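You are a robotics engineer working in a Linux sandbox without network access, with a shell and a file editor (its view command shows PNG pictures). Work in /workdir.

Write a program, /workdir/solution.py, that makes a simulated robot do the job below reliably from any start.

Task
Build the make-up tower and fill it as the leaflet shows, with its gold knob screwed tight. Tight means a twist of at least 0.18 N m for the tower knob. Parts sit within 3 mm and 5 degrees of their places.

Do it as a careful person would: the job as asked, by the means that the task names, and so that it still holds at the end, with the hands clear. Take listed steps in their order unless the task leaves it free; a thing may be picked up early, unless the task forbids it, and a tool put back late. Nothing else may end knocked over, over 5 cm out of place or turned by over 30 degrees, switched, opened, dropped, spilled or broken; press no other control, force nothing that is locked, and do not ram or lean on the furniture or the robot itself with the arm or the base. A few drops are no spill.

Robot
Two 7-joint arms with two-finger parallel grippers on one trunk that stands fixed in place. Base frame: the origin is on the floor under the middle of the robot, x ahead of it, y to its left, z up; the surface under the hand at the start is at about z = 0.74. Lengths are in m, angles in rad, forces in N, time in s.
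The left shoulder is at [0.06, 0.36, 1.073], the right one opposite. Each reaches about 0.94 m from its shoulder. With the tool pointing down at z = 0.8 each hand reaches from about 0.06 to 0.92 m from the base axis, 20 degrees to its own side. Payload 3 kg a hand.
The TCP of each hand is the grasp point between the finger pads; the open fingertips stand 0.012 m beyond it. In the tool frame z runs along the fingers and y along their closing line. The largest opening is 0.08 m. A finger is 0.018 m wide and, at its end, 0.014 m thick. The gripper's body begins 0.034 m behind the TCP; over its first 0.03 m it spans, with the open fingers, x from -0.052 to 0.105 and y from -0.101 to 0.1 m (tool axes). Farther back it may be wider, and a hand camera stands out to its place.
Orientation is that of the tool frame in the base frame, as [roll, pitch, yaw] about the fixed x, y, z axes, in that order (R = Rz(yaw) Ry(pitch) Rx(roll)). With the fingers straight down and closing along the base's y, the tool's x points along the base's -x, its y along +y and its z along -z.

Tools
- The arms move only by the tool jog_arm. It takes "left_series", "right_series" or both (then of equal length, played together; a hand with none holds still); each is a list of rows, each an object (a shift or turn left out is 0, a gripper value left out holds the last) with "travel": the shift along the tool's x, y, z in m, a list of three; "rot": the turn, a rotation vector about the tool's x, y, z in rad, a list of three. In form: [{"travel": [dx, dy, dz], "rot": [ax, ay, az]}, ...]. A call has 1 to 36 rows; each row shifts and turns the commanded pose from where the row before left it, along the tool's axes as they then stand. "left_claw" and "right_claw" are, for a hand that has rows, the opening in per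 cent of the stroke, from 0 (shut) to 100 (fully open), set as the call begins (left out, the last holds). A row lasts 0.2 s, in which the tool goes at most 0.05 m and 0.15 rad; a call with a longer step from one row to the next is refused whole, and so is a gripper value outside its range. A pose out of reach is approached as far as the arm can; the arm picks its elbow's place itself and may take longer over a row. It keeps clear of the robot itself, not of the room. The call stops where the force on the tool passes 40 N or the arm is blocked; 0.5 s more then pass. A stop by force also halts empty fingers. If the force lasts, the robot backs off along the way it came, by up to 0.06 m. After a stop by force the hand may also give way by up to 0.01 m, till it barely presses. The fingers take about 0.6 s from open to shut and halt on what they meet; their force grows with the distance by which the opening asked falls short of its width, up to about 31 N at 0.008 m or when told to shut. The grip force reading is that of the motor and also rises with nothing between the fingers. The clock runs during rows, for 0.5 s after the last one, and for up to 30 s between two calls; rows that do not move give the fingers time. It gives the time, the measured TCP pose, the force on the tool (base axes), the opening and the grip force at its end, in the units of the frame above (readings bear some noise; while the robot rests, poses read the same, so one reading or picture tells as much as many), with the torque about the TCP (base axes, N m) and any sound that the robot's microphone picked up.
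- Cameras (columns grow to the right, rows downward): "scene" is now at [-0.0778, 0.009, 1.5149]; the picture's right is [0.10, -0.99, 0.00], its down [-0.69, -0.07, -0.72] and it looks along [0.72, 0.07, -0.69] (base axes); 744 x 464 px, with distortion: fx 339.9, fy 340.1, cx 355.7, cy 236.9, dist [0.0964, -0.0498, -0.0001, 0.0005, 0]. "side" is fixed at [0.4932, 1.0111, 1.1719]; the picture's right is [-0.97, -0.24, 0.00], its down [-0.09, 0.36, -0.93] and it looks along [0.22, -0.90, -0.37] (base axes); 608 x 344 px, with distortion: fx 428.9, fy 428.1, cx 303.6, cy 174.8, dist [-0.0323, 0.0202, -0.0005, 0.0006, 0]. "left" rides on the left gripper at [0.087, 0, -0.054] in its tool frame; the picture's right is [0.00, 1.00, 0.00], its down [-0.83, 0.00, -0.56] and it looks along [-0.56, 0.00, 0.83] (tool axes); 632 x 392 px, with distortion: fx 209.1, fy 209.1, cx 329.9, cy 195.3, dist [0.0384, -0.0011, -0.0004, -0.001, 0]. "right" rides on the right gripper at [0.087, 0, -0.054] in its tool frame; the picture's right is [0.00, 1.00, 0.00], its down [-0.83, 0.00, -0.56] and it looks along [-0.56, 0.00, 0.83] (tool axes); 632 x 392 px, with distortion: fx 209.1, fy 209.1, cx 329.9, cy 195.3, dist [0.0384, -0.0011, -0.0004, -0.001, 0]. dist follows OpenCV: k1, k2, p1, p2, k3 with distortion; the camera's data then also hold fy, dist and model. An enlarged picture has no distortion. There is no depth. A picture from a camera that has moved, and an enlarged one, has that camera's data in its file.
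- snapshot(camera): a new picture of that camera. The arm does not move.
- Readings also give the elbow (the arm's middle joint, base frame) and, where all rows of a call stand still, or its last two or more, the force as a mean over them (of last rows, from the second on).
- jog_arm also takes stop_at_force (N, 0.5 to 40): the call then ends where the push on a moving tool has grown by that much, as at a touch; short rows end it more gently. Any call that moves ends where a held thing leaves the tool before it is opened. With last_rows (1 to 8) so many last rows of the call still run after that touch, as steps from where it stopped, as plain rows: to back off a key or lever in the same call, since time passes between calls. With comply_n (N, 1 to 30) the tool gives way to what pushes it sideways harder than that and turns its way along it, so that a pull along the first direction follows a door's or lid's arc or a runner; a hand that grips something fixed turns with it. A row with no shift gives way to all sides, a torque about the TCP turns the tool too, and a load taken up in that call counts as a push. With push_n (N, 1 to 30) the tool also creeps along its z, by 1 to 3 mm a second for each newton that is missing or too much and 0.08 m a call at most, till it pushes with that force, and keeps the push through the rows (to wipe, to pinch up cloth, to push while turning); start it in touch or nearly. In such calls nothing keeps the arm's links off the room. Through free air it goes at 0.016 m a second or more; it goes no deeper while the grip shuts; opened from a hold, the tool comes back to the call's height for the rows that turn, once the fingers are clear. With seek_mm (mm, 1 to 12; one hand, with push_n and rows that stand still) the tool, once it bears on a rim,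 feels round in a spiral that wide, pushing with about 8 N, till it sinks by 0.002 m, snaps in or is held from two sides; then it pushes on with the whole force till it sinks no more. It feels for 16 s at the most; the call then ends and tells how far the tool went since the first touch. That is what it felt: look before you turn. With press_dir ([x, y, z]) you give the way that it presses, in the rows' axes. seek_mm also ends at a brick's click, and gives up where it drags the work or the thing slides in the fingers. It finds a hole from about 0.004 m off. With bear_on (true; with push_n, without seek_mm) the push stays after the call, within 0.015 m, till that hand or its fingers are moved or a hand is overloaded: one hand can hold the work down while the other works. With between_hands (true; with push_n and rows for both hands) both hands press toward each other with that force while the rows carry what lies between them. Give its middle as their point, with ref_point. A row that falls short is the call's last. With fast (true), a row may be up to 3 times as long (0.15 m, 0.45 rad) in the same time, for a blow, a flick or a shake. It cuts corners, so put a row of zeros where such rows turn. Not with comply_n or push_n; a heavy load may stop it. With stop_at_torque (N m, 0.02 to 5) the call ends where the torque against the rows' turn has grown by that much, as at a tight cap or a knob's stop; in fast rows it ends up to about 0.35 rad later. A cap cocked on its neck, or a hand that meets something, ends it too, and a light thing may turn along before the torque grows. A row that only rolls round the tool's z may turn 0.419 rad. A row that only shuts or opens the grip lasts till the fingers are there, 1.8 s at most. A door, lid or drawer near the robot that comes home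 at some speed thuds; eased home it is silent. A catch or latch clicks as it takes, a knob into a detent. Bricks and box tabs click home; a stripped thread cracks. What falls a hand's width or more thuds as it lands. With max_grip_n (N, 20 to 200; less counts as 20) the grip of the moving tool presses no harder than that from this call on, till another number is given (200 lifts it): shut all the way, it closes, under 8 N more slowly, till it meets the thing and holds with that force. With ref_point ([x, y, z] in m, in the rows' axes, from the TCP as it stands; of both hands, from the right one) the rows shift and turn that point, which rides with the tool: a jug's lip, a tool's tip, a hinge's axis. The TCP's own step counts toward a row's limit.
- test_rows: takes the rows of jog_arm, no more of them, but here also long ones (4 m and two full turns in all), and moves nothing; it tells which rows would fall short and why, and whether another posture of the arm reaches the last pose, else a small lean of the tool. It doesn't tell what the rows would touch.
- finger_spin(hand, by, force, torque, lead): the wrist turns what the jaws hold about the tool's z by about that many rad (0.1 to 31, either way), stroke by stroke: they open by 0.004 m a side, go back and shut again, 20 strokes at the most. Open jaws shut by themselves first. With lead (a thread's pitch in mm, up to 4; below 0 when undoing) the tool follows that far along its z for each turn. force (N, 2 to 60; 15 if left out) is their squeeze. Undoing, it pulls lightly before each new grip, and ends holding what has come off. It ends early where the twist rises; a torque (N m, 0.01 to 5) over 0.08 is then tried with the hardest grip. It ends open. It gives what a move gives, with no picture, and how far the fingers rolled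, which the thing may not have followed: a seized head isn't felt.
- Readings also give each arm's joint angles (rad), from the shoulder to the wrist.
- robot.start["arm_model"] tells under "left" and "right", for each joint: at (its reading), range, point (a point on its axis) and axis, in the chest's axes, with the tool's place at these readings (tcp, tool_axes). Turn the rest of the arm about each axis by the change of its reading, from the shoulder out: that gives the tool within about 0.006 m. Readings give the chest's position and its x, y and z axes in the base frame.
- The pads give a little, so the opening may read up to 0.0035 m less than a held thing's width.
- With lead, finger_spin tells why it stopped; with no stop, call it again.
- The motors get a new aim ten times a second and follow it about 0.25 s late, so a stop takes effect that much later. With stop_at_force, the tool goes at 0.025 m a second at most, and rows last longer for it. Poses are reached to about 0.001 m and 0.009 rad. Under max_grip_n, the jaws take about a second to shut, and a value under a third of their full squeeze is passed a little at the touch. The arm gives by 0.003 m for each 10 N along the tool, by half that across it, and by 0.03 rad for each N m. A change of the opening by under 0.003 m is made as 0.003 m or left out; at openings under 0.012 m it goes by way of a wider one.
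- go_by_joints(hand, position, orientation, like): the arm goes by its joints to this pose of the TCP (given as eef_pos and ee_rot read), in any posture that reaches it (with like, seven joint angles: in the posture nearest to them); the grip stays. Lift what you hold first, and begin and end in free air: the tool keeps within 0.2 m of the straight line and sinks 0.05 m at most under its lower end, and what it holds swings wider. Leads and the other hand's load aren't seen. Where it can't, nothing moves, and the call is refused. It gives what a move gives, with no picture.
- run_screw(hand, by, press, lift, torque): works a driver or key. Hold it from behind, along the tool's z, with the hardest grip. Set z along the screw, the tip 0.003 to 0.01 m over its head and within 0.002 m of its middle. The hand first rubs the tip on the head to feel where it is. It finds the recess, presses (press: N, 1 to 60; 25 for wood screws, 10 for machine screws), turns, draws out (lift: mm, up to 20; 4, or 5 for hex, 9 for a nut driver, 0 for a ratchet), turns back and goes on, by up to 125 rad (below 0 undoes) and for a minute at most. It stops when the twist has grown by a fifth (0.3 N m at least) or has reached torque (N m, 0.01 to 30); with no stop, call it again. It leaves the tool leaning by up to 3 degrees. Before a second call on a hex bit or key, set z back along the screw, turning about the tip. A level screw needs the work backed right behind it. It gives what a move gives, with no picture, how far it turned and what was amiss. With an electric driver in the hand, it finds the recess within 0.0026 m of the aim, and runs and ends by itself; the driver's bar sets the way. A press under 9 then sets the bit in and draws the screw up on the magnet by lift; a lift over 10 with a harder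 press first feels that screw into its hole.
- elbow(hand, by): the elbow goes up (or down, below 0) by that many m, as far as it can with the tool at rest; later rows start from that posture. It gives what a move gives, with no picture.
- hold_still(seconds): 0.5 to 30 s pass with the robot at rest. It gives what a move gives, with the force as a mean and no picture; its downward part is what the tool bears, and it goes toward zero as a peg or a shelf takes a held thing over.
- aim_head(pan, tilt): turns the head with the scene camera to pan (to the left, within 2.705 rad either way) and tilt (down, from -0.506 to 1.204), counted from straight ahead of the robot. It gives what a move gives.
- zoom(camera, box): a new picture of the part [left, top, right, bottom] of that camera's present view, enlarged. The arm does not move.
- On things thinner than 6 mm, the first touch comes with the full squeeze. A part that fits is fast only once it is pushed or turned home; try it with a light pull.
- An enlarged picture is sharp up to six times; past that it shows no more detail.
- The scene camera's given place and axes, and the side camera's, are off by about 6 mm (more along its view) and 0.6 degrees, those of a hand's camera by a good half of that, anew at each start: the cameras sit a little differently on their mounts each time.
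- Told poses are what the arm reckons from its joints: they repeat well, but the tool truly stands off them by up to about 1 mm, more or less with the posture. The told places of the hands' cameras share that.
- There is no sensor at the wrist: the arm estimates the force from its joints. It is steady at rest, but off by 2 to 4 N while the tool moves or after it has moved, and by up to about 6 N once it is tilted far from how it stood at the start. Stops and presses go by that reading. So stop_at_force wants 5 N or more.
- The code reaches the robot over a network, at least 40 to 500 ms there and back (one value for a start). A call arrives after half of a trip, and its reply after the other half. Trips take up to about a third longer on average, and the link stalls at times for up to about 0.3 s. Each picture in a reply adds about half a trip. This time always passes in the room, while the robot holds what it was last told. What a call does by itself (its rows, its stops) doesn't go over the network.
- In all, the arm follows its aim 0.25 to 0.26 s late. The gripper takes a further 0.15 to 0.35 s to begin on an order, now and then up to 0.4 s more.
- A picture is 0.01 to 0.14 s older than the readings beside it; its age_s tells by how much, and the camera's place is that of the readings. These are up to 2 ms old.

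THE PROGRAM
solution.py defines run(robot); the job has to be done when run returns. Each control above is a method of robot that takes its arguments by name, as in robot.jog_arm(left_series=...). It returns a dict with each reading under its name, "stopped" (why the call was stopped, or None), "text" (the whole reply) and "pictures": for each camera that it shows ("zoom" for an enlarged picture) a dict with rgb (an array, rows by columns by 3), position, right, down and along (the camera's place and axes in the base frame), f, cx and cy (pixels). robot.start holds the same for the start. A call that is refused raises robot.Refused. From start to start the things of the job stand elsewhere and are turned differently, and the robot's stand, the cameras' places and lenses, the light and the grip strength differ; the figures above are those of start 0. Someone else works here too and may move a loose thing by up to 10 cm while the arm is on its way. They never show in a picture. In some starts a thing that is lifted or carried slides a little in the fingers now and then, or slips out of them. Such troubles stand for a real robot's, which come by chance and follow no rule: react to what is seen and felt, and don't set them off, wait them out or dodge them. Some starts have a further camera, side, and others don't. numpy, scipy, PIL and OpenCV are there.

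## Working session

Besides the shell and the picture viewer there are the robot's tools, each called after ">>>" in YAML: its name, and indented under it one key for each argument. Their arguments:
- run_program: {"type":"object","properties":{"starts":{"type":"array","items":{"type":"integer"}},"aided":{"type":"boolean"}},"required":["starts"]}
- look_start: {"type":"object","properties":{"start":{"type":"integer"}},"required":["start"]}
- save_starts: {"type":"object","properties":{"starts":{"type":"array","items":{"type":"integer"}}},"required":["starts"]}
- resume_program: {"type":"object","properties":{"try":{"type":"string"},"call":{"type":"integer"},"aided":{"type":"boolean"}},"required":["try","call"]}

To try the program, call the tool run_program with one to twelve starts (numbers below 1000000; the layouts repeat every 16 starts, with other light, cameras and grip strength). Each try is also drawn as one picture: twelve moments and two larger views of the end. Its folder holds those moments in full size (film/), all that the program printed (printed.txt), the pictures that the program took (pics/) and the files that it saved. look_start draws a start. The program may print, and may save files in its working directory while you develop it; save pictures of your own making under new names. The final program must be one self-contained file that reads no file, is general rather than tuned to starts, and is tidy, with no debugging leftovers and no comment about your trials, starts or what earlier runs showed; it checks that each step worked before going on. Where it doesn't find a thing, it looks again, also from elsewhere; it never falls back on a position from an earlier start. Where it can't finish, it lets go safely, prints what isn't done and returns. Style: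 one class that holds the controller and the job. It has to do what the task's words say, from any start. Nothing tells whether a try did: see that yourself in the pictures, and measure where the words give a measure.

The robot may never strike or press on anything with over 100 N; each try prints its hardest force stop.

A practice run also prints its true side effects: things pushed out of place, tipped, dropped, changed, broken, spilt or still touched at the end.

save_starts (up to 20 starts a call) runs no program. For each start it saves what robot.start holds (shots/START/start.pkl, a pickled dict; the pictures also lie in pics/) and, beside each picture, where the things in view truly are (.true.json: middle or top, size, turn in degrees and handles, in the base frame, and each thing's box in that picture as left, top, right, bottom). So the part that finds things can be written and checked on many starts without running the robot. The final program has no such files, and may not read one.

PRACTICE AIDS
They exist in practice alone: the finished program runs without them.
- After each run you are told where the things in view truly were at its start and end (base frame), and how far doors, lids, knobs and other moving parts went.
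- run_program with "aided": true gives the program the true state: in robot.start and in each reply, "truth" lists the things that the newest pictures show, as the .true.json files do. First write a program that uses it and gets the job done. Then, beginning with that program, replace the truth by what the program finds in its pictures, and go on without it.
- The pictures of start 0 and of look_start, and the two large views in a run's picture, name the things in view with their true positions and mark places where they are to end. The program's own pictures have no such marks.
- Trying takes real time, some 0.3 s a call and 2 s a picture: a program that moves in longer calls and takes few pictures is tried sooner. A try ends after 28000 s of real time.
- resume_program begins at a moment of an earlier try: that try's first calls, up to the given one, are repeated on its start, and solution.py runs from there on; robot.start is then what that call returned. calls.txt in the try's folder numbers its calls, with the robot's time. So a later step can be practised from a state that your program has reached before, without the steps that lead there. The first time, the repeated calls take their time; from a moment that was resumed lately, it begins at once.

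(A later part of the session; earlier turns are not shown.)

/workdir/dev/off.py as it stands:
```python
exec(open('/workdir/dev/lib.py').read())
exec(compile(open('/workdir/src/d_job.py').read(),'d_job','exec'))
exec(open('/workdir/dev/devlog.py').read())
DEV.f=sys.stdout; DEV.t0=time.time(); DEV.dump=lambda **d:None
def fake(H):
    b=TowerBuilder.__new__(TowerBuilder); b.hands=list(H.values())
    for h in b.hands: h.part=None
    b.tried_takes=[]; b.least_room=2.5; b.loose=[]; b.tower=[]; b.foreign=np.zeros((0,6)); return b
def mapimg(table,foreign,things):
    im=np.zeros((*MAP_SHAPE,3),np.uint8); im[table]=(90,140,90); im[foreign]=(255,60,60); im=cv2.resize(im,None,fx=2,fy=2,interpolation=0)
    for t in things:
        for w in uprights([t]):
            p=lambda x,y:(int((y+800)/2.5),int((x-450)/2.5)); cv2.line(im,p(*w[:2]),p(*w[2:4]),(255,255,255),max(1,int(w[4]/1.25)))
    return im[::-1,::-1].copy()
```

```bash
cd /workdir && python dev/dg.py 028; cat dev/t38.py; grep -n "elbow\|SETBACK\|PICK" runs/028_start52/log.txt | cut -c1-230 | sed -n 1,90p
```

```text
start51  potL. botR. basR. potR
  !117 the pot is not where it was [F143 pot 579,133,740 z1.0 0.72/0.84] potR. potL. potL. potL. divL. divL. divL. divL. colR. larL~0.2. botR. botR. botR. botR. smaR. knoR(8.4) sp18 sp15 sp4 tw[-5.35 -4.81] tw[ 0.15 -0.15] lipR. lipR. lipR. lipR. tw[0.19 1.1 ] min pot-13
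start52  basL. potL. potL. potL
  !121 the pot has slipped out of the fingers [F145 pot 699,605,740 z1.0 0.72/0.82] potL. potL. divL
  !205 the divider has slipped out of the fingers divL !240 [F295 div 697,-6,794 z-0.7 0.81/0.85] divL{2.4>1.9,0.2>0.3}(-6.3) [F328 div 692,235,742 z-0.0 0.86/0.85] divL{1.6>0.0,0.5>1.1}(1.7) [F360 div 672,282,741 z1.0 0.55/0.87] divL. divL. divL. divL. colR~0.6. larL. botR. botR
  !557 the bottle has slipped out of the fingers [F611 bot 668,-320,754 z-0.0 0.69/0.64] botR{1.6>0.0,0.5>1.1}
  !626 the right hand was stopped on its way down: stoppe. [F671 bot 654,-472,740 z1.0 0.59/0.87] botR
  !690 the right hand was stopped on its way: out of reac
  !694 the right hand was stopped on its way: stopped in  !697 !700 !703 !706 !709 !712.
start53 
  !23 the left camera does not see the base where it was !46 !69 !92 !115 !138 !161 !183 !206 basR. potL. potL. potL~0.4. potL~0.4. divL. divL. divL. divL. colR. larL. botR. botR. botR. botR~0.2. smaR~0.2. lipR. knoR(8.1) sp18 sp15 sp4 tw[-3.12 -2.97] tw[-0.37 -0.38] lipR. lipR. lipR. lipR~0.6. tw[-0.8 -0.13] min pot-17
start54  potL. lipL. basL. potL. potL. potL. potL. divL. divL. divL(-1.4) divL. colR~0.6. larL. botR(-1.7) botR. botR. botR. smaR~0.6. knoR(7.7) sp18 sp15 sp3 tw[-5.86 -5.73] tw[0.13 0.04] lipL. lipR. lipR. lipR~0.2. tw[-0.01 -0.4 ] min pot-15
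start55  colL
  !54 the column has slipped out of the fingers [F107 col 611,464,757 z0.3 -0.10/0.31] [F121 col 703,-115,724 z1.0 -0.24/0.20] [F133 col 826,-321,729 z1.0 -0.39/0.10] [F147 col 599,547,790 z-0.4 -0.26/0.33] basL. potL. potL. potL. potL
  !245 the pot is not where it was [F298 pot 579,301,740 z1.0 0.74/0.90] [F314 col 699,-118,721 z1.0 -0.24/0.26] [F328 col 626,489,790 z-0.5 -0.31/0.41] [F340 col 612,569,757 z0.2 -0.07/0.41] [F355 col 771,-223,735 z0.9 -0.44/0.13] potL. divL. divL. divL. divL.
  !494 no column is to be seen [F548 col 699,-124,730 z1.0 -0.35/0.23] [F561 col 646,516,806 z-0.7 -0.03/0.41] [F576 col 889,-340,703 z0.9 -0.21/0.23] [F588 col 756,-236,728 z0.9 -0.39/0.13] !588 [F639 col 702,-117,726 z1.0 -0.25/0.24] [F651 col 798,-246,724 z1.0 -0.22/0.19] [F665 col 643,511,809 z-0.8 -0.08/0.47] [F677 col 630,552,806 z-0.7 -0.10/0.44] !677 [F729 col 704,-124,710 z1.0 0.04/0.31] [F741 col 698,-312,724 z1.0 -0.23/0.21] [F753 col 776,-227,743 z0.9 -0.43/0.11] [F766 col 636,523,806 z-0.7 0.06/0.38] !766 [F817 col 699,-126,730 z1.0 -0.36/0.20] [F830 col 645,515,804 z-0.7 -0.06/0.45] [F844 col 852,-337,725 z1.0 -0.28/0.17] [F856 col 773,-227,739 z1.0 -0.44/0.10] !856 [F906 col 670,-59,743 z1.0 -0.42/0.15] [F920 col 648,499,806 z-0.8 0.04/0.39] [F935 col 897,-334,750 z0.4 -0.41/0.15] [F947 col 756,-240,729 z1.0 -0.40/0.11] !947 [F998 col 704,-122,727 z1.0 -0.30/0.26] [F1012 col 648,519,801 z-0.7 -0.04/0.47] [F1027 col 804,-245,723 z1.0 -0.24/0.23] [F1039 col 833,-317,746 z0.9 -0.45/0.11] !1039 [F1090 col 704,-117,730 z1.0 -0.34/0.25] [F1102 col 753,-256,742 z0.9 -0.40/0.12] [F1115 col 638,544,812 z-0.8 0.03/0.37] [F1130 col 886,-297,743 z0.7 -0.42/0.10] !1130 [F1180 col 696,-113,711 z1.0 -0.07/0.28] [F1192 col 805,-251,719 z1.0 -0.21/0.25] [F1205 col 646,508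,797 z-0.7 0.09/0.41] [F1220 col 870,-333,729 z1.0 -0.36/0.14] !1220 [F1272 col 688,-129,711 z1.0 -0.22/0.21] [F1285 col 637,523,805 z-0.7 -0.07/0.42] [F1300 col 840,-312,743 z0.9 -0.43/0.09] [F1313 col 633,554,806 z-0.7 0.00/0.37] !1313
start56  potL. potR. basR~0.4. potL. potR. potL. potL. divL. divL. divL. divL. colR. larL~0.2. botR. botR(-1.3) botR. botR. smaR~0.4. smaR. knoR~0.2. knoR(8.6) sp18 sp15 sp4 tw[-4.34 -4.11] tw[-0.21 -0.35] lipR. lipR. lipR. lipR~0.2. tw[-0.95 -0.76] min pot-10
start57  basL~0.2. potL. potL. potL
  !121 the pot is not where it was [F144 pot 642,297,740 z1.0 0.73/0.90] potL. potL~0.2. divL. divL. divL. divL. colR. larL. botR. botR. botR. botR. smaR. knoR(7.6) sp18 sp15 sp3 tw[-2.64 -2.47] tw[-0.17 -0.24] lipR. lipR. lipR. lipR~0.6. tw[ 0.66 -0.05] min pot-20
start58  colR
  !54 the column has slipped out of the fingers [F106 col 629,-307,756 z0.0 0.63/0.87] potL. botR<SLID@142>. basR. potL
  !183 the pot has slipped out of the fingers [F208 pot 610,466,740 z1.0 0.72/0.93] potL. potL. potL. potL !288 [F311 pot 810,430,740 z1.0 0.74/0.94] potL. divL. divL. divL
  !403 the divider has slipped out of the fingers divL. divL. lipR. botR. colR{1.6>0.0,0.8>0.8}. [F562 col 722,-419,740 z1.0 0.61/0.91] colR. larL~0.2. botL
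  !617 the bottle has slipped out of the fingers [F674 bot 623,153,754 z-0.0 0.53/0.69] botL{1.6>1.6,0.0>0.0}<SLID@687>. [F706 bot 663,137,754 z0.0 0.66/0.70] botL{1.6>0.0,0.5>1.1}. [F738 bot 657,158,740 z1.0 0.59/0.85] botL !747 [F802 bot 676,169,755 z-0.0 0.61/0.69] botL{1.6>0.0,0.5>1.1}. [F835 bot 658,158,740 z1.0 0.59/0.90] botL. botR. botR. botR. smaR~0.6<SLID@943>. knoR(7.9) sp18 sp15 sp3 tw[-4.7 -4.59] tw[0.17 0.13] lipR
  !1019 the lipstick has slipped out of the fingers [F1073 lip 727,-102,762 z0.2 0.16/0.29] [F1085 lip 705,-46,802 z-0.6 0.21/0.45] [F1097 lip 630,-109,811 z-0.3 0.08/0.75] [F1109 lip 685,-120,820 z-0.8 0.30/0.33] lipR. lipR. lipR.
  !1178 no lipstick is to be seen [F1234 lip 672,-74,788 z-0.4 0.13/0.42] [F1246 lip 706,-47,806 z-0.6 0.18/0.43] [F1258 lip 641,-111,805 z-0.5 -0.02/1.00] [F1270 lip 752,-588,749 z-0.0 0.76/0.77] lipR{1.6>1.6,0.0>0.0}. [F1303 lip 784,-532,750 z0.0 0.69/0.84] lipR{1.6>0.0,0.5>1.1}. [F1337 lip 743,-513,740 z1.0 0.58/0.80] lipR. tw[0.02 0.73] min pot-20
exec(open('/workdir/dev/rl.py').read())
import re
S=pickle.load(open(glob.glob('/workdir/shots/*/start.pkl')[0],'rb'))
def fk(side,q):
    m=S['arm_model'][side]; T=np.eye(4)
    for a,p,ax,qi in zip(m['at'],m['point'],m['axis'],q):
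        p=1000*np.array(p); R=rotation_of(np.array(ax)/np.linalg.norm(ax)*(qi-a)); T=T@pose_of(p-R@p,R)
    return shifted(T@pose_of(1000*np.array(m['tcp']),np.array(m['tool_axes']).T),[0,0,1073])
if __name__=='__main__':
  H=newhands(); rows=[]
  for d in sorted(glob.glob('/workdir/runs/02[2-8]*')):
    for l in open(d+'/log.txt'):
        m=re.match(r'\[(\d+) \d+\]\s+elbow after (\w) \[(.*?)\] \[(.*?)\]',l)
        if m:
            side={'l':'left','r':'right'}[m[2]]; q=np.array(m[4].split(),float); T=fk(side,q); rows.append((wrist_bend(H[side],T),np.sin(q[5])*np.cos(q[4]),d[14:],m[1],q,T[:3,3].round()))
  a=np.array([r[:2] for r in rows]); print(len(a),np.percentile(a[:,0]-a[:,1],[1,10,50,90,99]))
  for r in sorted(rows,key=lambda r:r[0])[:32]: print('%.2f %.2f'%r[:2],*r[2:])
8:[20 31]   elbow before l [ 338.  344. 1244.] [-0.11  0.8   0.59  1.59 -0.72  0.59 -2.67] [-0.32  0.25  0.5 ] 
9:[21 32]   elbow after l [ 323.  305. 1259.] [ 0.11  0.72  0.33  1.61 -0.42  0.51 -2.84] [-0.42 -0.05  0.  ] 
16:[34 61]   elbow before r [ 349. -280. 1203.] [ 0.11  0.94  0.61  1.34 -0.73  0.7  -2.73] [ 0.35 -0.1  -0.5 ] 
17:[35 62]   elbow after r [ 329. -248. 1220.] [ 0.3   0.86  0.33  1.37 -0.41  0.62 -2.88] [ 0.05 -0.    0.3 ] 
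23:[44 76 real 130] PICK base left [757.  67. 741.] -> [662.  22. 740.] h 21.80 y leans 0.00 0.00 tools 0.00 0.00 cost 0.04 tilt 0.00 yaws -1.62 -1.57
48:[66 138 real 186] PICK pot left [696. 236. 741.] -> [616.  70. 752.] h 20 None leans 0.00 0.00 tools 0.00 0.00 cost 0.62 tilt 0.00 yaws -1.05 -0.78
72:[89 176 real 226] PICK pot left [752. 483. 740.] -> [710. -23. 752.] h 20 None leans 0.00 0.00 tools 0.00 0.00 cost 0.64 tilt 0.00 yaws -0.52 -0.78
94:[111 216 real 265] PICK pot left [703. 623. 740.] -> [616. -24. 753.] h 20 None leans 0.00 0.00 tools 0.00 0.00 cost 0.73 tilt 0.00 yaws -0.52 -2.35
102:[121 237] SETBACK the pot has slipped out of the fingers
113:[142 288]   elbow before l [ 225.  491. 1323.] [-0.87  0.47  0.53  1.93 -0.48  0.49 -2.78] [ 0.28 -0.2   0.65] 
114:[143 290]   elbow after l [ 234.  468. 1328.] [-0.69  0.43  0.33  1.94 -0.31  0.46 -2.89] [0.08 0.   0.45] 
117:[145 291 real 367] PICK pot left [610. 290. 740.] -> [616. -24. 753.] h 20 None leans 0.00 0.00 tools 0.00 0.00 cost 0.73 tilt 0.00 yaws -0.79 -2.35
126:[154 318]   elbow before l [ 300.  274. 1277.] [ 0.19  0.66  0.48  1.69 -0.38  0.89 -1.52] [-0.66 -0.21 -0.4 ] 
127:[155 319]   elbow after l [ 287.  255. 1283.] [ 0.33  0.62  0.32  1.69 -0.24  0.86 -1.6 ] [-0.36 -0.81  0.3 ] 
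140:[169 339 real 416] PICK pot left [699. 605. 740.] -> [709.  70. 752.] h 20 None leans 0.00 0.00 tools 0.00 0.00 cost 0.83 tilt 0.00 yaws 0.12 -2.35
161:[193 384 real 463] PICK divider left [637. 518. 748.] -> [663. -42. 752.] h 24 y leans 0.01 0.00 tools 0.01 0.00 cost 5.54 tilt 0.00 yaws 0.04 -1.57
169:[205 405] SETBACK the divider has slipped out of the fingers
180:[228 457 real 546] PICK divider left [638. 483. 749.] -> [663. -42. 752.] h 24 y leans 0.01 0.00 tools 0.01 0.00 cost 5.56 tilt 0.00 yaws 0.03 -1.57
188:[240 483] SETBACK the divider has slipped out of the fingers
196:[252 518]   elbow before r [ -39. -415. 1379.] [ 0.3  -0.59 -0.28  2.41 -0.16  1.3   0.1 ] [-0.44  0.55 -0.24] 
197:[253 519]   elbow after r [ -39. -414. 1380.] [ 0.3  -0.59 -0.28  2.41 -0.16  1.31  0.1 ] [-0.34  0.65 -0.24] 
202:[262 563]   elbow before r [ -39. -416. 1379.] [ 0.3  -0.59 -0.29  2.41 -0.17  1.31  0.1 ] [-0.34  0.15  0.06] 
203:[263 564]   elbow after r [ -40. -367. 1384.] [ 0.02 -0.56 -0.06  2.41 -0.03  1.29 -0.02] [-0.34  0.45  0.96] 
217:[292 685]   elbow before r [ 308. -324. 1282.] [-0.04  0.66  0.61  1.81 -0.72  0.51 -2.63] [-0.41  0.14  0.37] 
218:[293 686]   elbow after r [ 280. -273. 1298.] [ 0.3   0.56  0.23  1.85 -0.3   0.41 -2.9 ] [ 0.49 -0.36  0.17] 
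221:[295 688 real 958] PICK divider left [697.  -6. 794.] -> [692. 234. 755.] h 8 x leans 2.35 1.87 tools 0.22 0.29 cost 31.24 tilt 2.16 yaws -0.66 -0.39
246:[328 765 real 1129] PICK divider left [692. 235. 742.] -> [672. 282. 740.] h 32 x leans 1.58 0.00 tools 0.50 1.08 cost 12.27 tilt 1.08 yaws -0.38 -1.57
270:[360 843 real 1241] PICK divider left [672. 282. 740.] -> [663. -42. 752.] h 24 y leans 0.00 0.00 tools 0.00 0.00 cost 2.90 tilt 0.00 yaws -0.00 -1.57
293:[389 902 real 1306] PICK divider left [636. 519. 748.] -> [663.  89. 752.] h 24 y leans 0.01 0.00 tools 0.01 0.00 cost 2.97 tilt 0.00 yaws 0.04 -1.57
315:[417 949 real 1351] PICK divider left [639. 448. 748.] -> [729.  24. 752.] h 24 y leans 0.00 0.00 tools 0.00 0.00 cost 5.77 tilt 0.00 yaws 0.03 0.01
336:[446 996 real 1396] PICK divider left [640. 413. 748.] -> [596.  23. 752.] h 24 y leans 0.00 0.01 tools 0.00 0.01 cost 3.26 tilt 0.00 yaws 0.03 0.00
357:[475 1042 real 1440] PICK column right [ 923. -270.  739.] -> [663.  23. 752.] h 49 None leans 0.01 0.00 tools 0.60 0.60 cost 6.74 tilt 0.60 yaws 0.60 0.53
359:[476 1046]   elbow before l [ -41.  427. 1376.] [ 0.36 -0.61 -0.34  2.42 -0.2   1.31  0.14] [-2.   -1.    0.34] 
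360:[477 1047]   elbow after l [ -42.  385. 1382.] [ 0.13 -0.58 -0.15  2.42 -0.09  1.29  0.03] [-1.7  -1.3   0.34] 
384:[500 1087 real 1491] PICK large tier left [840. 346. 740.] -> [662.  22. 822.] h 65 y leans 0.01 0.00 tools 0.01 0.00 cost 1.27 tilt 0.00 yaws -1.57 -1.57
386:[501 1091]   elbow before r [ -26. -498. 1356.] [ 0.72 -0.71 -0.61  2.4  -0.39  1.37  0.31] [ 0.76 -1.55 -0.74] 
387:[502 1093]   elbow after r [ -38. -395. 1382.] [ 0.18 -0.57 -0.2   2.41 -0.11  1.3   0.05] [ 0.96 -0.65 -0.74] 
407:[525 1128 real 1535] PICK bottle right [ 802. -357.  740.] -> [710. -24. 827.] h 38.50 None leans 0.00 0.00 tools 0.00 0.00 cost 0.80 tilt 0.00 yaws 0.79 0.01
428:[548 1166 real 1573] PICK bottle right [ 643. -378.  741.] -> [615.  69. 827.] h 38.50 None leans 0.00 0.00 tools 0.00 0.00 cost 1.00 tilt 0.00 yaws 0.79 -3.14
435:[557 1182] SETBACK the bottle has slipped out of the fingers
464:[611 1368 real 1832] PICK bottle right [ 668. -320.  754.] -> [ 652. -472.  740.] h 32 None leans 1.60 0.00 tools 0.50 1.10 cost 12.02 tilt 1.10 yaws 2.94 2.36
473:[621 1395]   elbow before r [ 259. -102. 1097.] [ 1.16  1.42 -1.29  2.35 -0.41 -0.4  -1.22] [0.12 0.28 0.49] 
474:[622 1398]   elbow after r [ 305. -181. 1192.] [ 0.81  0.99 -0.69  2.22  0.97 -0.57 -2.84] [ 0.52 -0.42  0.19] 
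479:[626 1405] SETBACK the right hand was stopped on its way down: stopped in row 10 (right hand): the force on the tool changed by as much as was asked; the commanded pose now lies on the row's line, as far along as the tool got
482:[629 1416]   elbow before r [ 117.  -68. 1208.] [ 1.6   1.3  -2.25  2.32  0.89  1.84 -0.91] [-0.14  0.05 -0.24] 
483:[630 1418]   elbow after r [ -25. -264. 1373.] [ 2.56  0.62 -2.72  2.4   0.25  1.33 -0.29] [-0.24 -0.55 -0.24] 
491:[643 1469]   elbow before r [ 258. -484. 1301.] [ 2.34 -0.59 -2.4   2.26 -2.26  1.05 -0.65] [ 0.32  0.09 -0.61] 
492:[644 1471]   elbow after r [ 266. -426. 1317.] [ 2.69 -0.48 -2.75  2.24 -2.2   0.91 -0.54] [ 0.42 -0.21 -0.11] 
503:[654 1486]   elbow before r [ 256. -501. 1293.] [ 2.27 -0.64 -2.33  2.25 -2.29  1.05 -0.67] [-0.5  -0.3  -0.23] 
504:[655 1488]   elbow after r [ 264. -458. 1309.] [ 2.49 -0.54 -2.56  2.24 -2.23  0.95 -0.58] [0.2  0.3  0.17] 
506:[656 1495]   elbow before r [ 197. -515. 1326.] [ 1.96 -0.51 -2.16  2.17 -0.88  0.5   0.6 ] [-0.4   0.23 -0.04] 
507:[657 1497]   elbow after r [ 215. -431. 1351.] [ 2.52 -0.31 -2.72  2.23 -0.32  0.34  0.23] [-0.   -0.07 -0.44] 
509:[660 1501]   elbow before r [ 241. -477. 1319.] [ 2.33 -0.5  -2.49  2.   -0.43  0.78  0.28] [-0.5   0.73 -0.14] 
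510:[661 1502]   elbow after r [ 246. -454. 1325.] [ 2.48 -0.46 -2.65  2.01 -0.31  0.75  0.2 ] [ 0.2   0.13 -0.24] 
512:[664 1508]   elbow before r [ 230. -529. 1294.] [ 2.08 -0.65 -2.2   1.98 -0.7   0.87 -1.12] [ 0.2   0.33 -0.74] 
513:[665 1510]   elbow after r [ 243. -468. 1321.] [ 2.39 -0.48 -2.55  2.   -0.38  0.76 -1.32] [ 0.4   0.63 -0.44] 
515:[668 1516]   elbow before r [ 209. -507. 1324.] [ 2.06 -0.5  -2.3   2.19 -0.96  0.39 -2.42] [ 0.2  -0.37 -0.14] 
516:[669 1517]   elbow after r [ 222. -457. 1340.] [ 2.38 -0.38 -2.62  2.23 -0.63  0.27 -2.63] [ 0.5  -0.07 -0.14] 
522:[678 1533 real 2017] PICK bottle right [ 752. -403.  740.] -> [615.  69. 827.] h 38.50 None leans 0.00 0.00 tools 0.00 0.00 cost 1.00 tilt 0.00 yaws 0.79 -3.14
525:[680 1550]   elbow before r [ 323. -496. 1211.] [ 2.47 -0.94 -2.37  1.56 -0.75  0.96 -0.45] [-0.26 -0.2  -0.69] 
526:[681 1551]   elbow after r [ 328. -448. 1237.] [ 2.69 -0.81 -2.68  1.59 -0.44  0.85 -0.6 ] [ 0.64 -0.6   0.21] 
533:[689 1566] NOTE time: 1566.1 | left_eef_pos: [0.44, 0.3802, 1.1493] | left_ee_rot: [-3.138, 0.002, 3.138] | left_force: [1.8, -0.6, -1.8] | left_moment: [0.31, 0.18, 0.04] | left_finger_gap: 0.08 | left_gripper_force: 0.0 | le
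535:[690 1571] SETBACK the right hand was stopped on its way: out of reach
538:[693 1577] NOTE time: 1577.0 | left_eef_pos: [0.58, 0.2994, 1.1205] | left_ee_rot: [-3.138, 0.002, 3.138] | left_force: [1.0, -1.8, -1.8] | left_moment: [0.3, 0.16, -0.19] | left_finger_gap: 0.08 | left_gripper_force: 0.0 | le
540:[694 1579] SETBACK the right hand was stopped on its way: stopped in row 5 (right hand): the arm was blocked (forearm on something outside); the commanded pose is now the measured one
542:[696 1582] NOTE time: 1582.1 | left_eef_pos: [0.5802, 0.3002, 1.1199] | left_ee_rot: [-3.136, 0.002, 3.14] | left_force: [0.2, -0.9, 0.4] | left_moment: [0.17, 0.15, 0.09] | left_finger_gap: 0.08 | left_gripper_force: 0.0 | le
544:[697 1584] SETBACK the right hand was stopped on its way: stopped in row 5 (right hand): the arm was blocked (forearm on something outside); the commanded pose is now the measured one
546:[699 1588] NOTE time: 1588.0 | left_eef_pos: [0.58, 0.2972, 1.1212] | left_ee_rot: [-3.138, 0.002, 3.138] | left_force: [0.1, -2.1, -1.2] | left_moment: [0.27, 0.0, 0.07] | left_finger_gap: 0.08 | left_gripper_force: 0.0 | lef
548:[700 1590] SETBACK the right hand was stopped on its way: stopped in row 5 (right hand): the arm was blocked (forearm on something outside); the commanded pose is now the measured one
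550:[702 1593] NOTE time: 1593.1 | left_eef_pos: [0.5805, 0.2971, 1.1218] | left_ee_rot: [-3.136, 0.002, 3.138] | left_force: [1.5, -2.5, -0.9] | left_moment: [0.54, 0.04, -0.08] | left_finger_gap: 0.08 | left_gripper_force: 0.1 |
552:[703 1595] SETBACK the right hand was stopped on its way: stopped in row 5 (right hand): the arm was blocked (forearm on something outside); the commanded pose is now the measured one
554:[705 1599] NOTE time: 1599.0 | left_eef_pos: [0.5803, 0.2954, 1.1218] | left_ee_rot: [-3.138, 0.002, 3.138] | left_force: [-0.7, -1.9, -0.5] | left_moment: [0.35, -0.09, -0.06] | left_finger_gap: 0.08 | left_gripper_force: 0.1
556:[706 1601] SETBACK the right hand was stopped on its way: stopped in row 5 (right hand): the arm was blocked (forearm on something outside); the commanded pose is now the measured one
558:[708 1604] NOTE time: 1604.0 | left_eef_pos: [0.5808, 0.2947, 1.1216] | left_ee_rot: [-3.136, 0.002, 3.138] | left_force: [1.3, -0.6, -0.7] | left_moment: [0.29, 0.18, -0.02] | left_finger_gap: 0.08 | left_gripper_force: 0.1 |
560:[709 1606] SETBACK the right hand was stopped on its way: stopped in row 5 (right hand): the arm was blocked (forearm on something outside); the commanded pose is now the measured one
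562:[711 1609] NOTE time: 1609.3 | left_eef_pos: [0.5807, 0.2946, 1.1222] | left_ee_rot: [-3.138, 0.002, 3.138] | left_force: [0.7, -1.9, -0.7] | left_moment: [0.39, 0.03, -0.05] | left_finger_gap: 0.08 | left_gripper_force: 0.0 |
564:[712 1611] SETBACK the right hand was stopped on its way: stopped in row 5 (right hand): the arm was blocked (forearm on something outside); the commanded pose is now the measured one
567:[715 1617]   elbow before r [ 285. -586. 1141.] [ 2.1  -1.3  -1.76  1.7  -1.33  1.35 -0.18] [ 0.38 -1.03  0.16] 
568:[716 1619]   elbow after r [ 298. -426. 1287.] [ 2.74 -0.62 -2.75  1.78 -0.31  0.8  -0.63] [ 0.38 -0.63  0.26] 
577:[726 1634]   elbow before r [ 304. -510. 1230.] [ 2.37 -0.89 -2.3   1.73 -0.83  0.91 -0.35] [-0.5   0.1   0.14] 
578:[727 1636]   elbow after r [ 312. -436. 1267.] [ 2.72 -0.7  -2.73  1.77 -0.39  0.75 -0.59] [-0.5   0.6  -0.16] 
583:[733 1646]   elbow before r [  -3. -188. 1344.] [ 2.21  0.78 -2.46  2.4   0.46  1.41 -0.49] [-1.14 -0.65 -0.94] 
584:[734 1648]   elbow after r [ -34. -294. 1379.] [ 2.74  0.6  -2.85  2.42  0.17  1.3  -0.21] [-1.14 -0.85 -1.04] 
```

```bash
cd /workdir && cat dev/rl.py; cat dev/t32.py; ls runs/028_start53/pics | head -30; python - <<'E'
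import glob,re,numpy as np
for d in sorted(glob.glob('/workdir/runs/02[0-8]*')):
    n=0;mx=np.zeros(7)
    try: L=open(d+'/log.txt').read().splitlines()
    except: continue
    for l in L:
        m=re.match(r'\[(\d+) \d+\]\s+elbow after (\w) \[(.*?)\] \[(.*?)\]',l)
        if m:
            q=np.array(m[4].split(),float); mx=np.maximum(mx,abs(q)); n+=max(abs(q[0]),abs(q[2]))>1.5
    if n or mx[4]>1.5 or mx[0]>1.2 or mx[2]>1.0: print(d[14:],n,mx)
E
```

```text
exec(open('/workdir/dev/off.py').read())
import glob,json,os
from PIL import Image
class Run:
    def __init__(s,name):
        s.d=glob.glob(f'/workdir/runs/{name}')[0]; s.L=[]; f=open(s.d+'/fits.pkl','rb')
        while True:
            try: s.L.append(pickle.load(f))
            except Exception: break
        calls=[l.split() for l in open(s.d+'/calls.txt')]; z=[int(c[0]) for c in calls if c and c[0].isdigit() and 'zoom' in c]
        pics=sorted(glob.glob(s.d+'/pics/*_zoom.png'),key=lambda p:int(os.path.basename(p).split('_')[0])); s.pic=dict(zip(z,pics)); s.H=newhands()
    def view(s,d):
        h=s.H[d['hand']]; h.mount=d['mount']; h.table_colour=d['colour']; h.tool=d['tool']; h.gap=d['gap']; rgb=np.array(Image.open(s.pic[d['call']]).convert('RGB'))
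        v=make_view(dict(rgb=rgb,f=d['focal'],cx=d['centre'][0]+.5,cy=d['centre'][1]+.5,call=d['call']),h); v.rgb=rgb; return v
    def at(s,call,tag=None): return [e for e in s.L if e['call']==call and tag in(None,e['tag'])][0]
    def show(s,e,i=-1,r=16):
        v=s.view(e['views'][i]); t=make_thing(e['kind'],e['pose']); im=v.rgb.copy()
        P,T,sg=edge_samples(v,t.model,t.pose,[make_thing(*o) for o in e['others']])
        if len(P)>3:
            for u,h in zip(project(v,P)[0],edge_equations(v,P,T,sg,0.5)[3]): cv2.circle(im,tuple(np.round(u*16).astype(int)),r,(0,200,255) if h else (255,0,0),-1,cv2.LINE_AA,4)
        return im
# candidate spots of find_fallen on recorded surveys:  run:call(of a fallen entry)
exec(open('/workdir/dev/rl.py').read())
import sys
for spec in sys.argv[1:]:
    name,cs=spec.split(':'); r=Run(name)
    for c in map(int,cs.split(',')):
        e=r.at(c,'fallen'); S=[s for s in r.L if s['tag']=='survey' and s['call']<c][-1]; b=fake(r.H); b.loose=[make_thing(*o) for o in e['others']]
        b.table=[m for m in r.L if m['tag']=='map' and m['call']<c][-1]['table']; views=[r.view(d) for d in S['views']]; out=[]
        b.examine=lambda t: out.append(centre_of(t).round().astype(int).tolist()); t=time.time()
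        b.find_fallen(e['kind'],views); print(name,c,e['kind'],len(views),'found',apply(e['pose'],MODELS[e['kind']].centre).round(),'spots',*out,'%.0fs'%(time.time()-t))
000_left.json
000_left.png
000_right.json
000_right.png
000_scene.json
000_scene.png
000_side.json
000_side.png
004_zoom.json
004_zoom.png
005_zoom.json
005_zoom.png
007_zoom.json
007_zoom.png
008_zoom.json
008_zoom.png
009_zoom.json
009_zoom.png
010_zoom.json
010_zoom.png
015_zoom.json
015_zoom.png
019_zoom.json
019_zoom.png
023_zoom.json
023_zoom.png
028_zoom.json
028_zoom.png
033_zoom.json
033_zoom.png
022_start2 0 [0.69 0.95 0.54 2.42 1.66 1.31 3.01]
023_start50 0 [0.88 0.88 0.48 2.42 1.59 1.3  3.05]
024_start7 0 [1.07 0.83 0.5  2.42 1.73 1.29 3.36]
024_start8 0 [0.62 0.86 0.42 2.42 1.63 1.3  3.27]
028_start52 11 [2.74 0.99 2.85 2.42 2.23 1.33 2.9 ]
028_start53 0 [1.37 0.86 0.82 2.42 0.53 1.3  3.  ]
```

```bash
cd /workdir && cat dev/off.py; cat runs/028_start53/pics/015_zoom.json; grep -n "calibrated" runs/028_start53/log.txt; head -30 runs/028_start53/calls.txt; grep -h "calibrated" runs/02[2-8]*/log.txt | awk '{print $5}' | sort -n | head -30 | tr '\n' ' '
```

```text
exec(open('/workdir/dev/lib.py').read())
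exec(compile(open('/workdir/src/d_job.py').read(),'d_job','exec'))
exec(open('/workdir/dev/devlog.py').read())
DEV.f=sys.stdout; DEV.t0=time.time(); DEV.dump=lambda **d:None
def fake(H):
    b=TowerBuilder.__new__(TowerBuilder); b.hands=list(H.values())
    for h in b.hands: h.part=None
    b.tried_takes=[]; b.least_room=2.5; b.loose=[]; b.tower=[]; b.foreign=np.zeros((0,6)); return b
def mapimg(table,foreign,things):
    im=np.zeros((*MAP_SHAPE,3),np.uint8); im[table]=(90,140,90); im[foreign]=(255,60,60); im=cv2.resize(im,None,fx=2,fy=2,interpolation=0)
    for t in things:
        for w in uprights([t]):
            p=lambda x,y:(int((y+800)/2.5),int((x-450)/2.5)); cv2.line(im,p(*w[:2]),p(*w[2:4]),(255,255,255),max(1,int(w[4]/1.25)))
    return im[::-1,::-1].copy()
{"position": [0.5791, 0.0561, 0.9445], "right": [0.4988, 0.8667, 0.0033], "down": [0.5394, -0.3135, 0.7815], "along": [0.6783, -0.3881, -0.624], "f": 431.5, "cx": 308.8, "cy": 390.6, "age_s": 0.038}10:[23 29] calibrated left 0.29 [664.69   7.82 739.11] [-4.69 -1.23 -1.21]
21:[46 66] calibrated left 0.27 [663.45   7.06 738.86] [-2.32 -1.17 -1.4 ]
32:[69 102] calibrated left 0.26 [663.5    6.59 738.45] [-1.88 -1.24 -1.39]
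43:[92 138] calibrated left 0.26 [662.52   7.22 737.95] [-2.53 -1.62 -1.05]
54:[115 174] calibrated left 0.25 [663.12   8.89 738.54] [ 0.05 -1.82 -1.16]
65:[138 209] calibrated left 0.23 [663.4    6.8  738.72] [-1.86 -1.4  -1.33]
76:[161 246] calibrated left 0.24 [663.35   6.61 738.35] [-1.94 -1.36 -1.32]
85:[183 281] calibrated left 0.25 [663.51   6.66 738.49] [-1.83 -1.39 -1.31]
96:[206 317] calibrated left 0.25 [663.51   6.66 738.66] [-2.05 -1.34 -1.37]
107:[229 352] calibrated left 0.91 [662.79   9.74 739.64] [-2.1  -0.27 -2.  ]
117:[244 380] calibrated right 0.91 [663.4   10.05 740.03] [-4.84 -1.91 -8.08]
1 2.0 s jog_arm
2 3.5 s jog_arm
3 4.7 s hold_still
4 4.8 s zoom
5 5.1 s zoom
6 5.4 s zoom
7 5.7 s zoom
8 6.0 s zoom
9 6.7 s zoom
10 10.4 s jog_arm
11 13.3 s jog_arm
12 14.4 s hold_still
13 14.6 s zoom
14 16.4 s jog_arm
15 17.6 s hold_still
16 17.8 s zoom
17 21.4 s jog_arm
18 22.5 s hold_still
19 22.8 s zoom
20 26.8 s jog_arm
21 28.2 s elbow
22 29.4 s hold_still
23 29.6 s zoom
24 37.0 s jog_arm
25 39.6 s jog_arm
26 40.8 s hold_still
27 41.0 s zoom
28 41.2 s zoom
29 41.5 s zoom
30 41.8 s zoom
0.23 0.24 0.25 0.25 0.25 0.26 0.26 0.27 0.29 0.89 0.89 0.90 0.90 0.90 0.90 0.90 0.90 0.90 0.90 0.91 0.91 0.91 0.91 0.91 0.91 0.91 0.92 0.92 0.92 0.92 
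```

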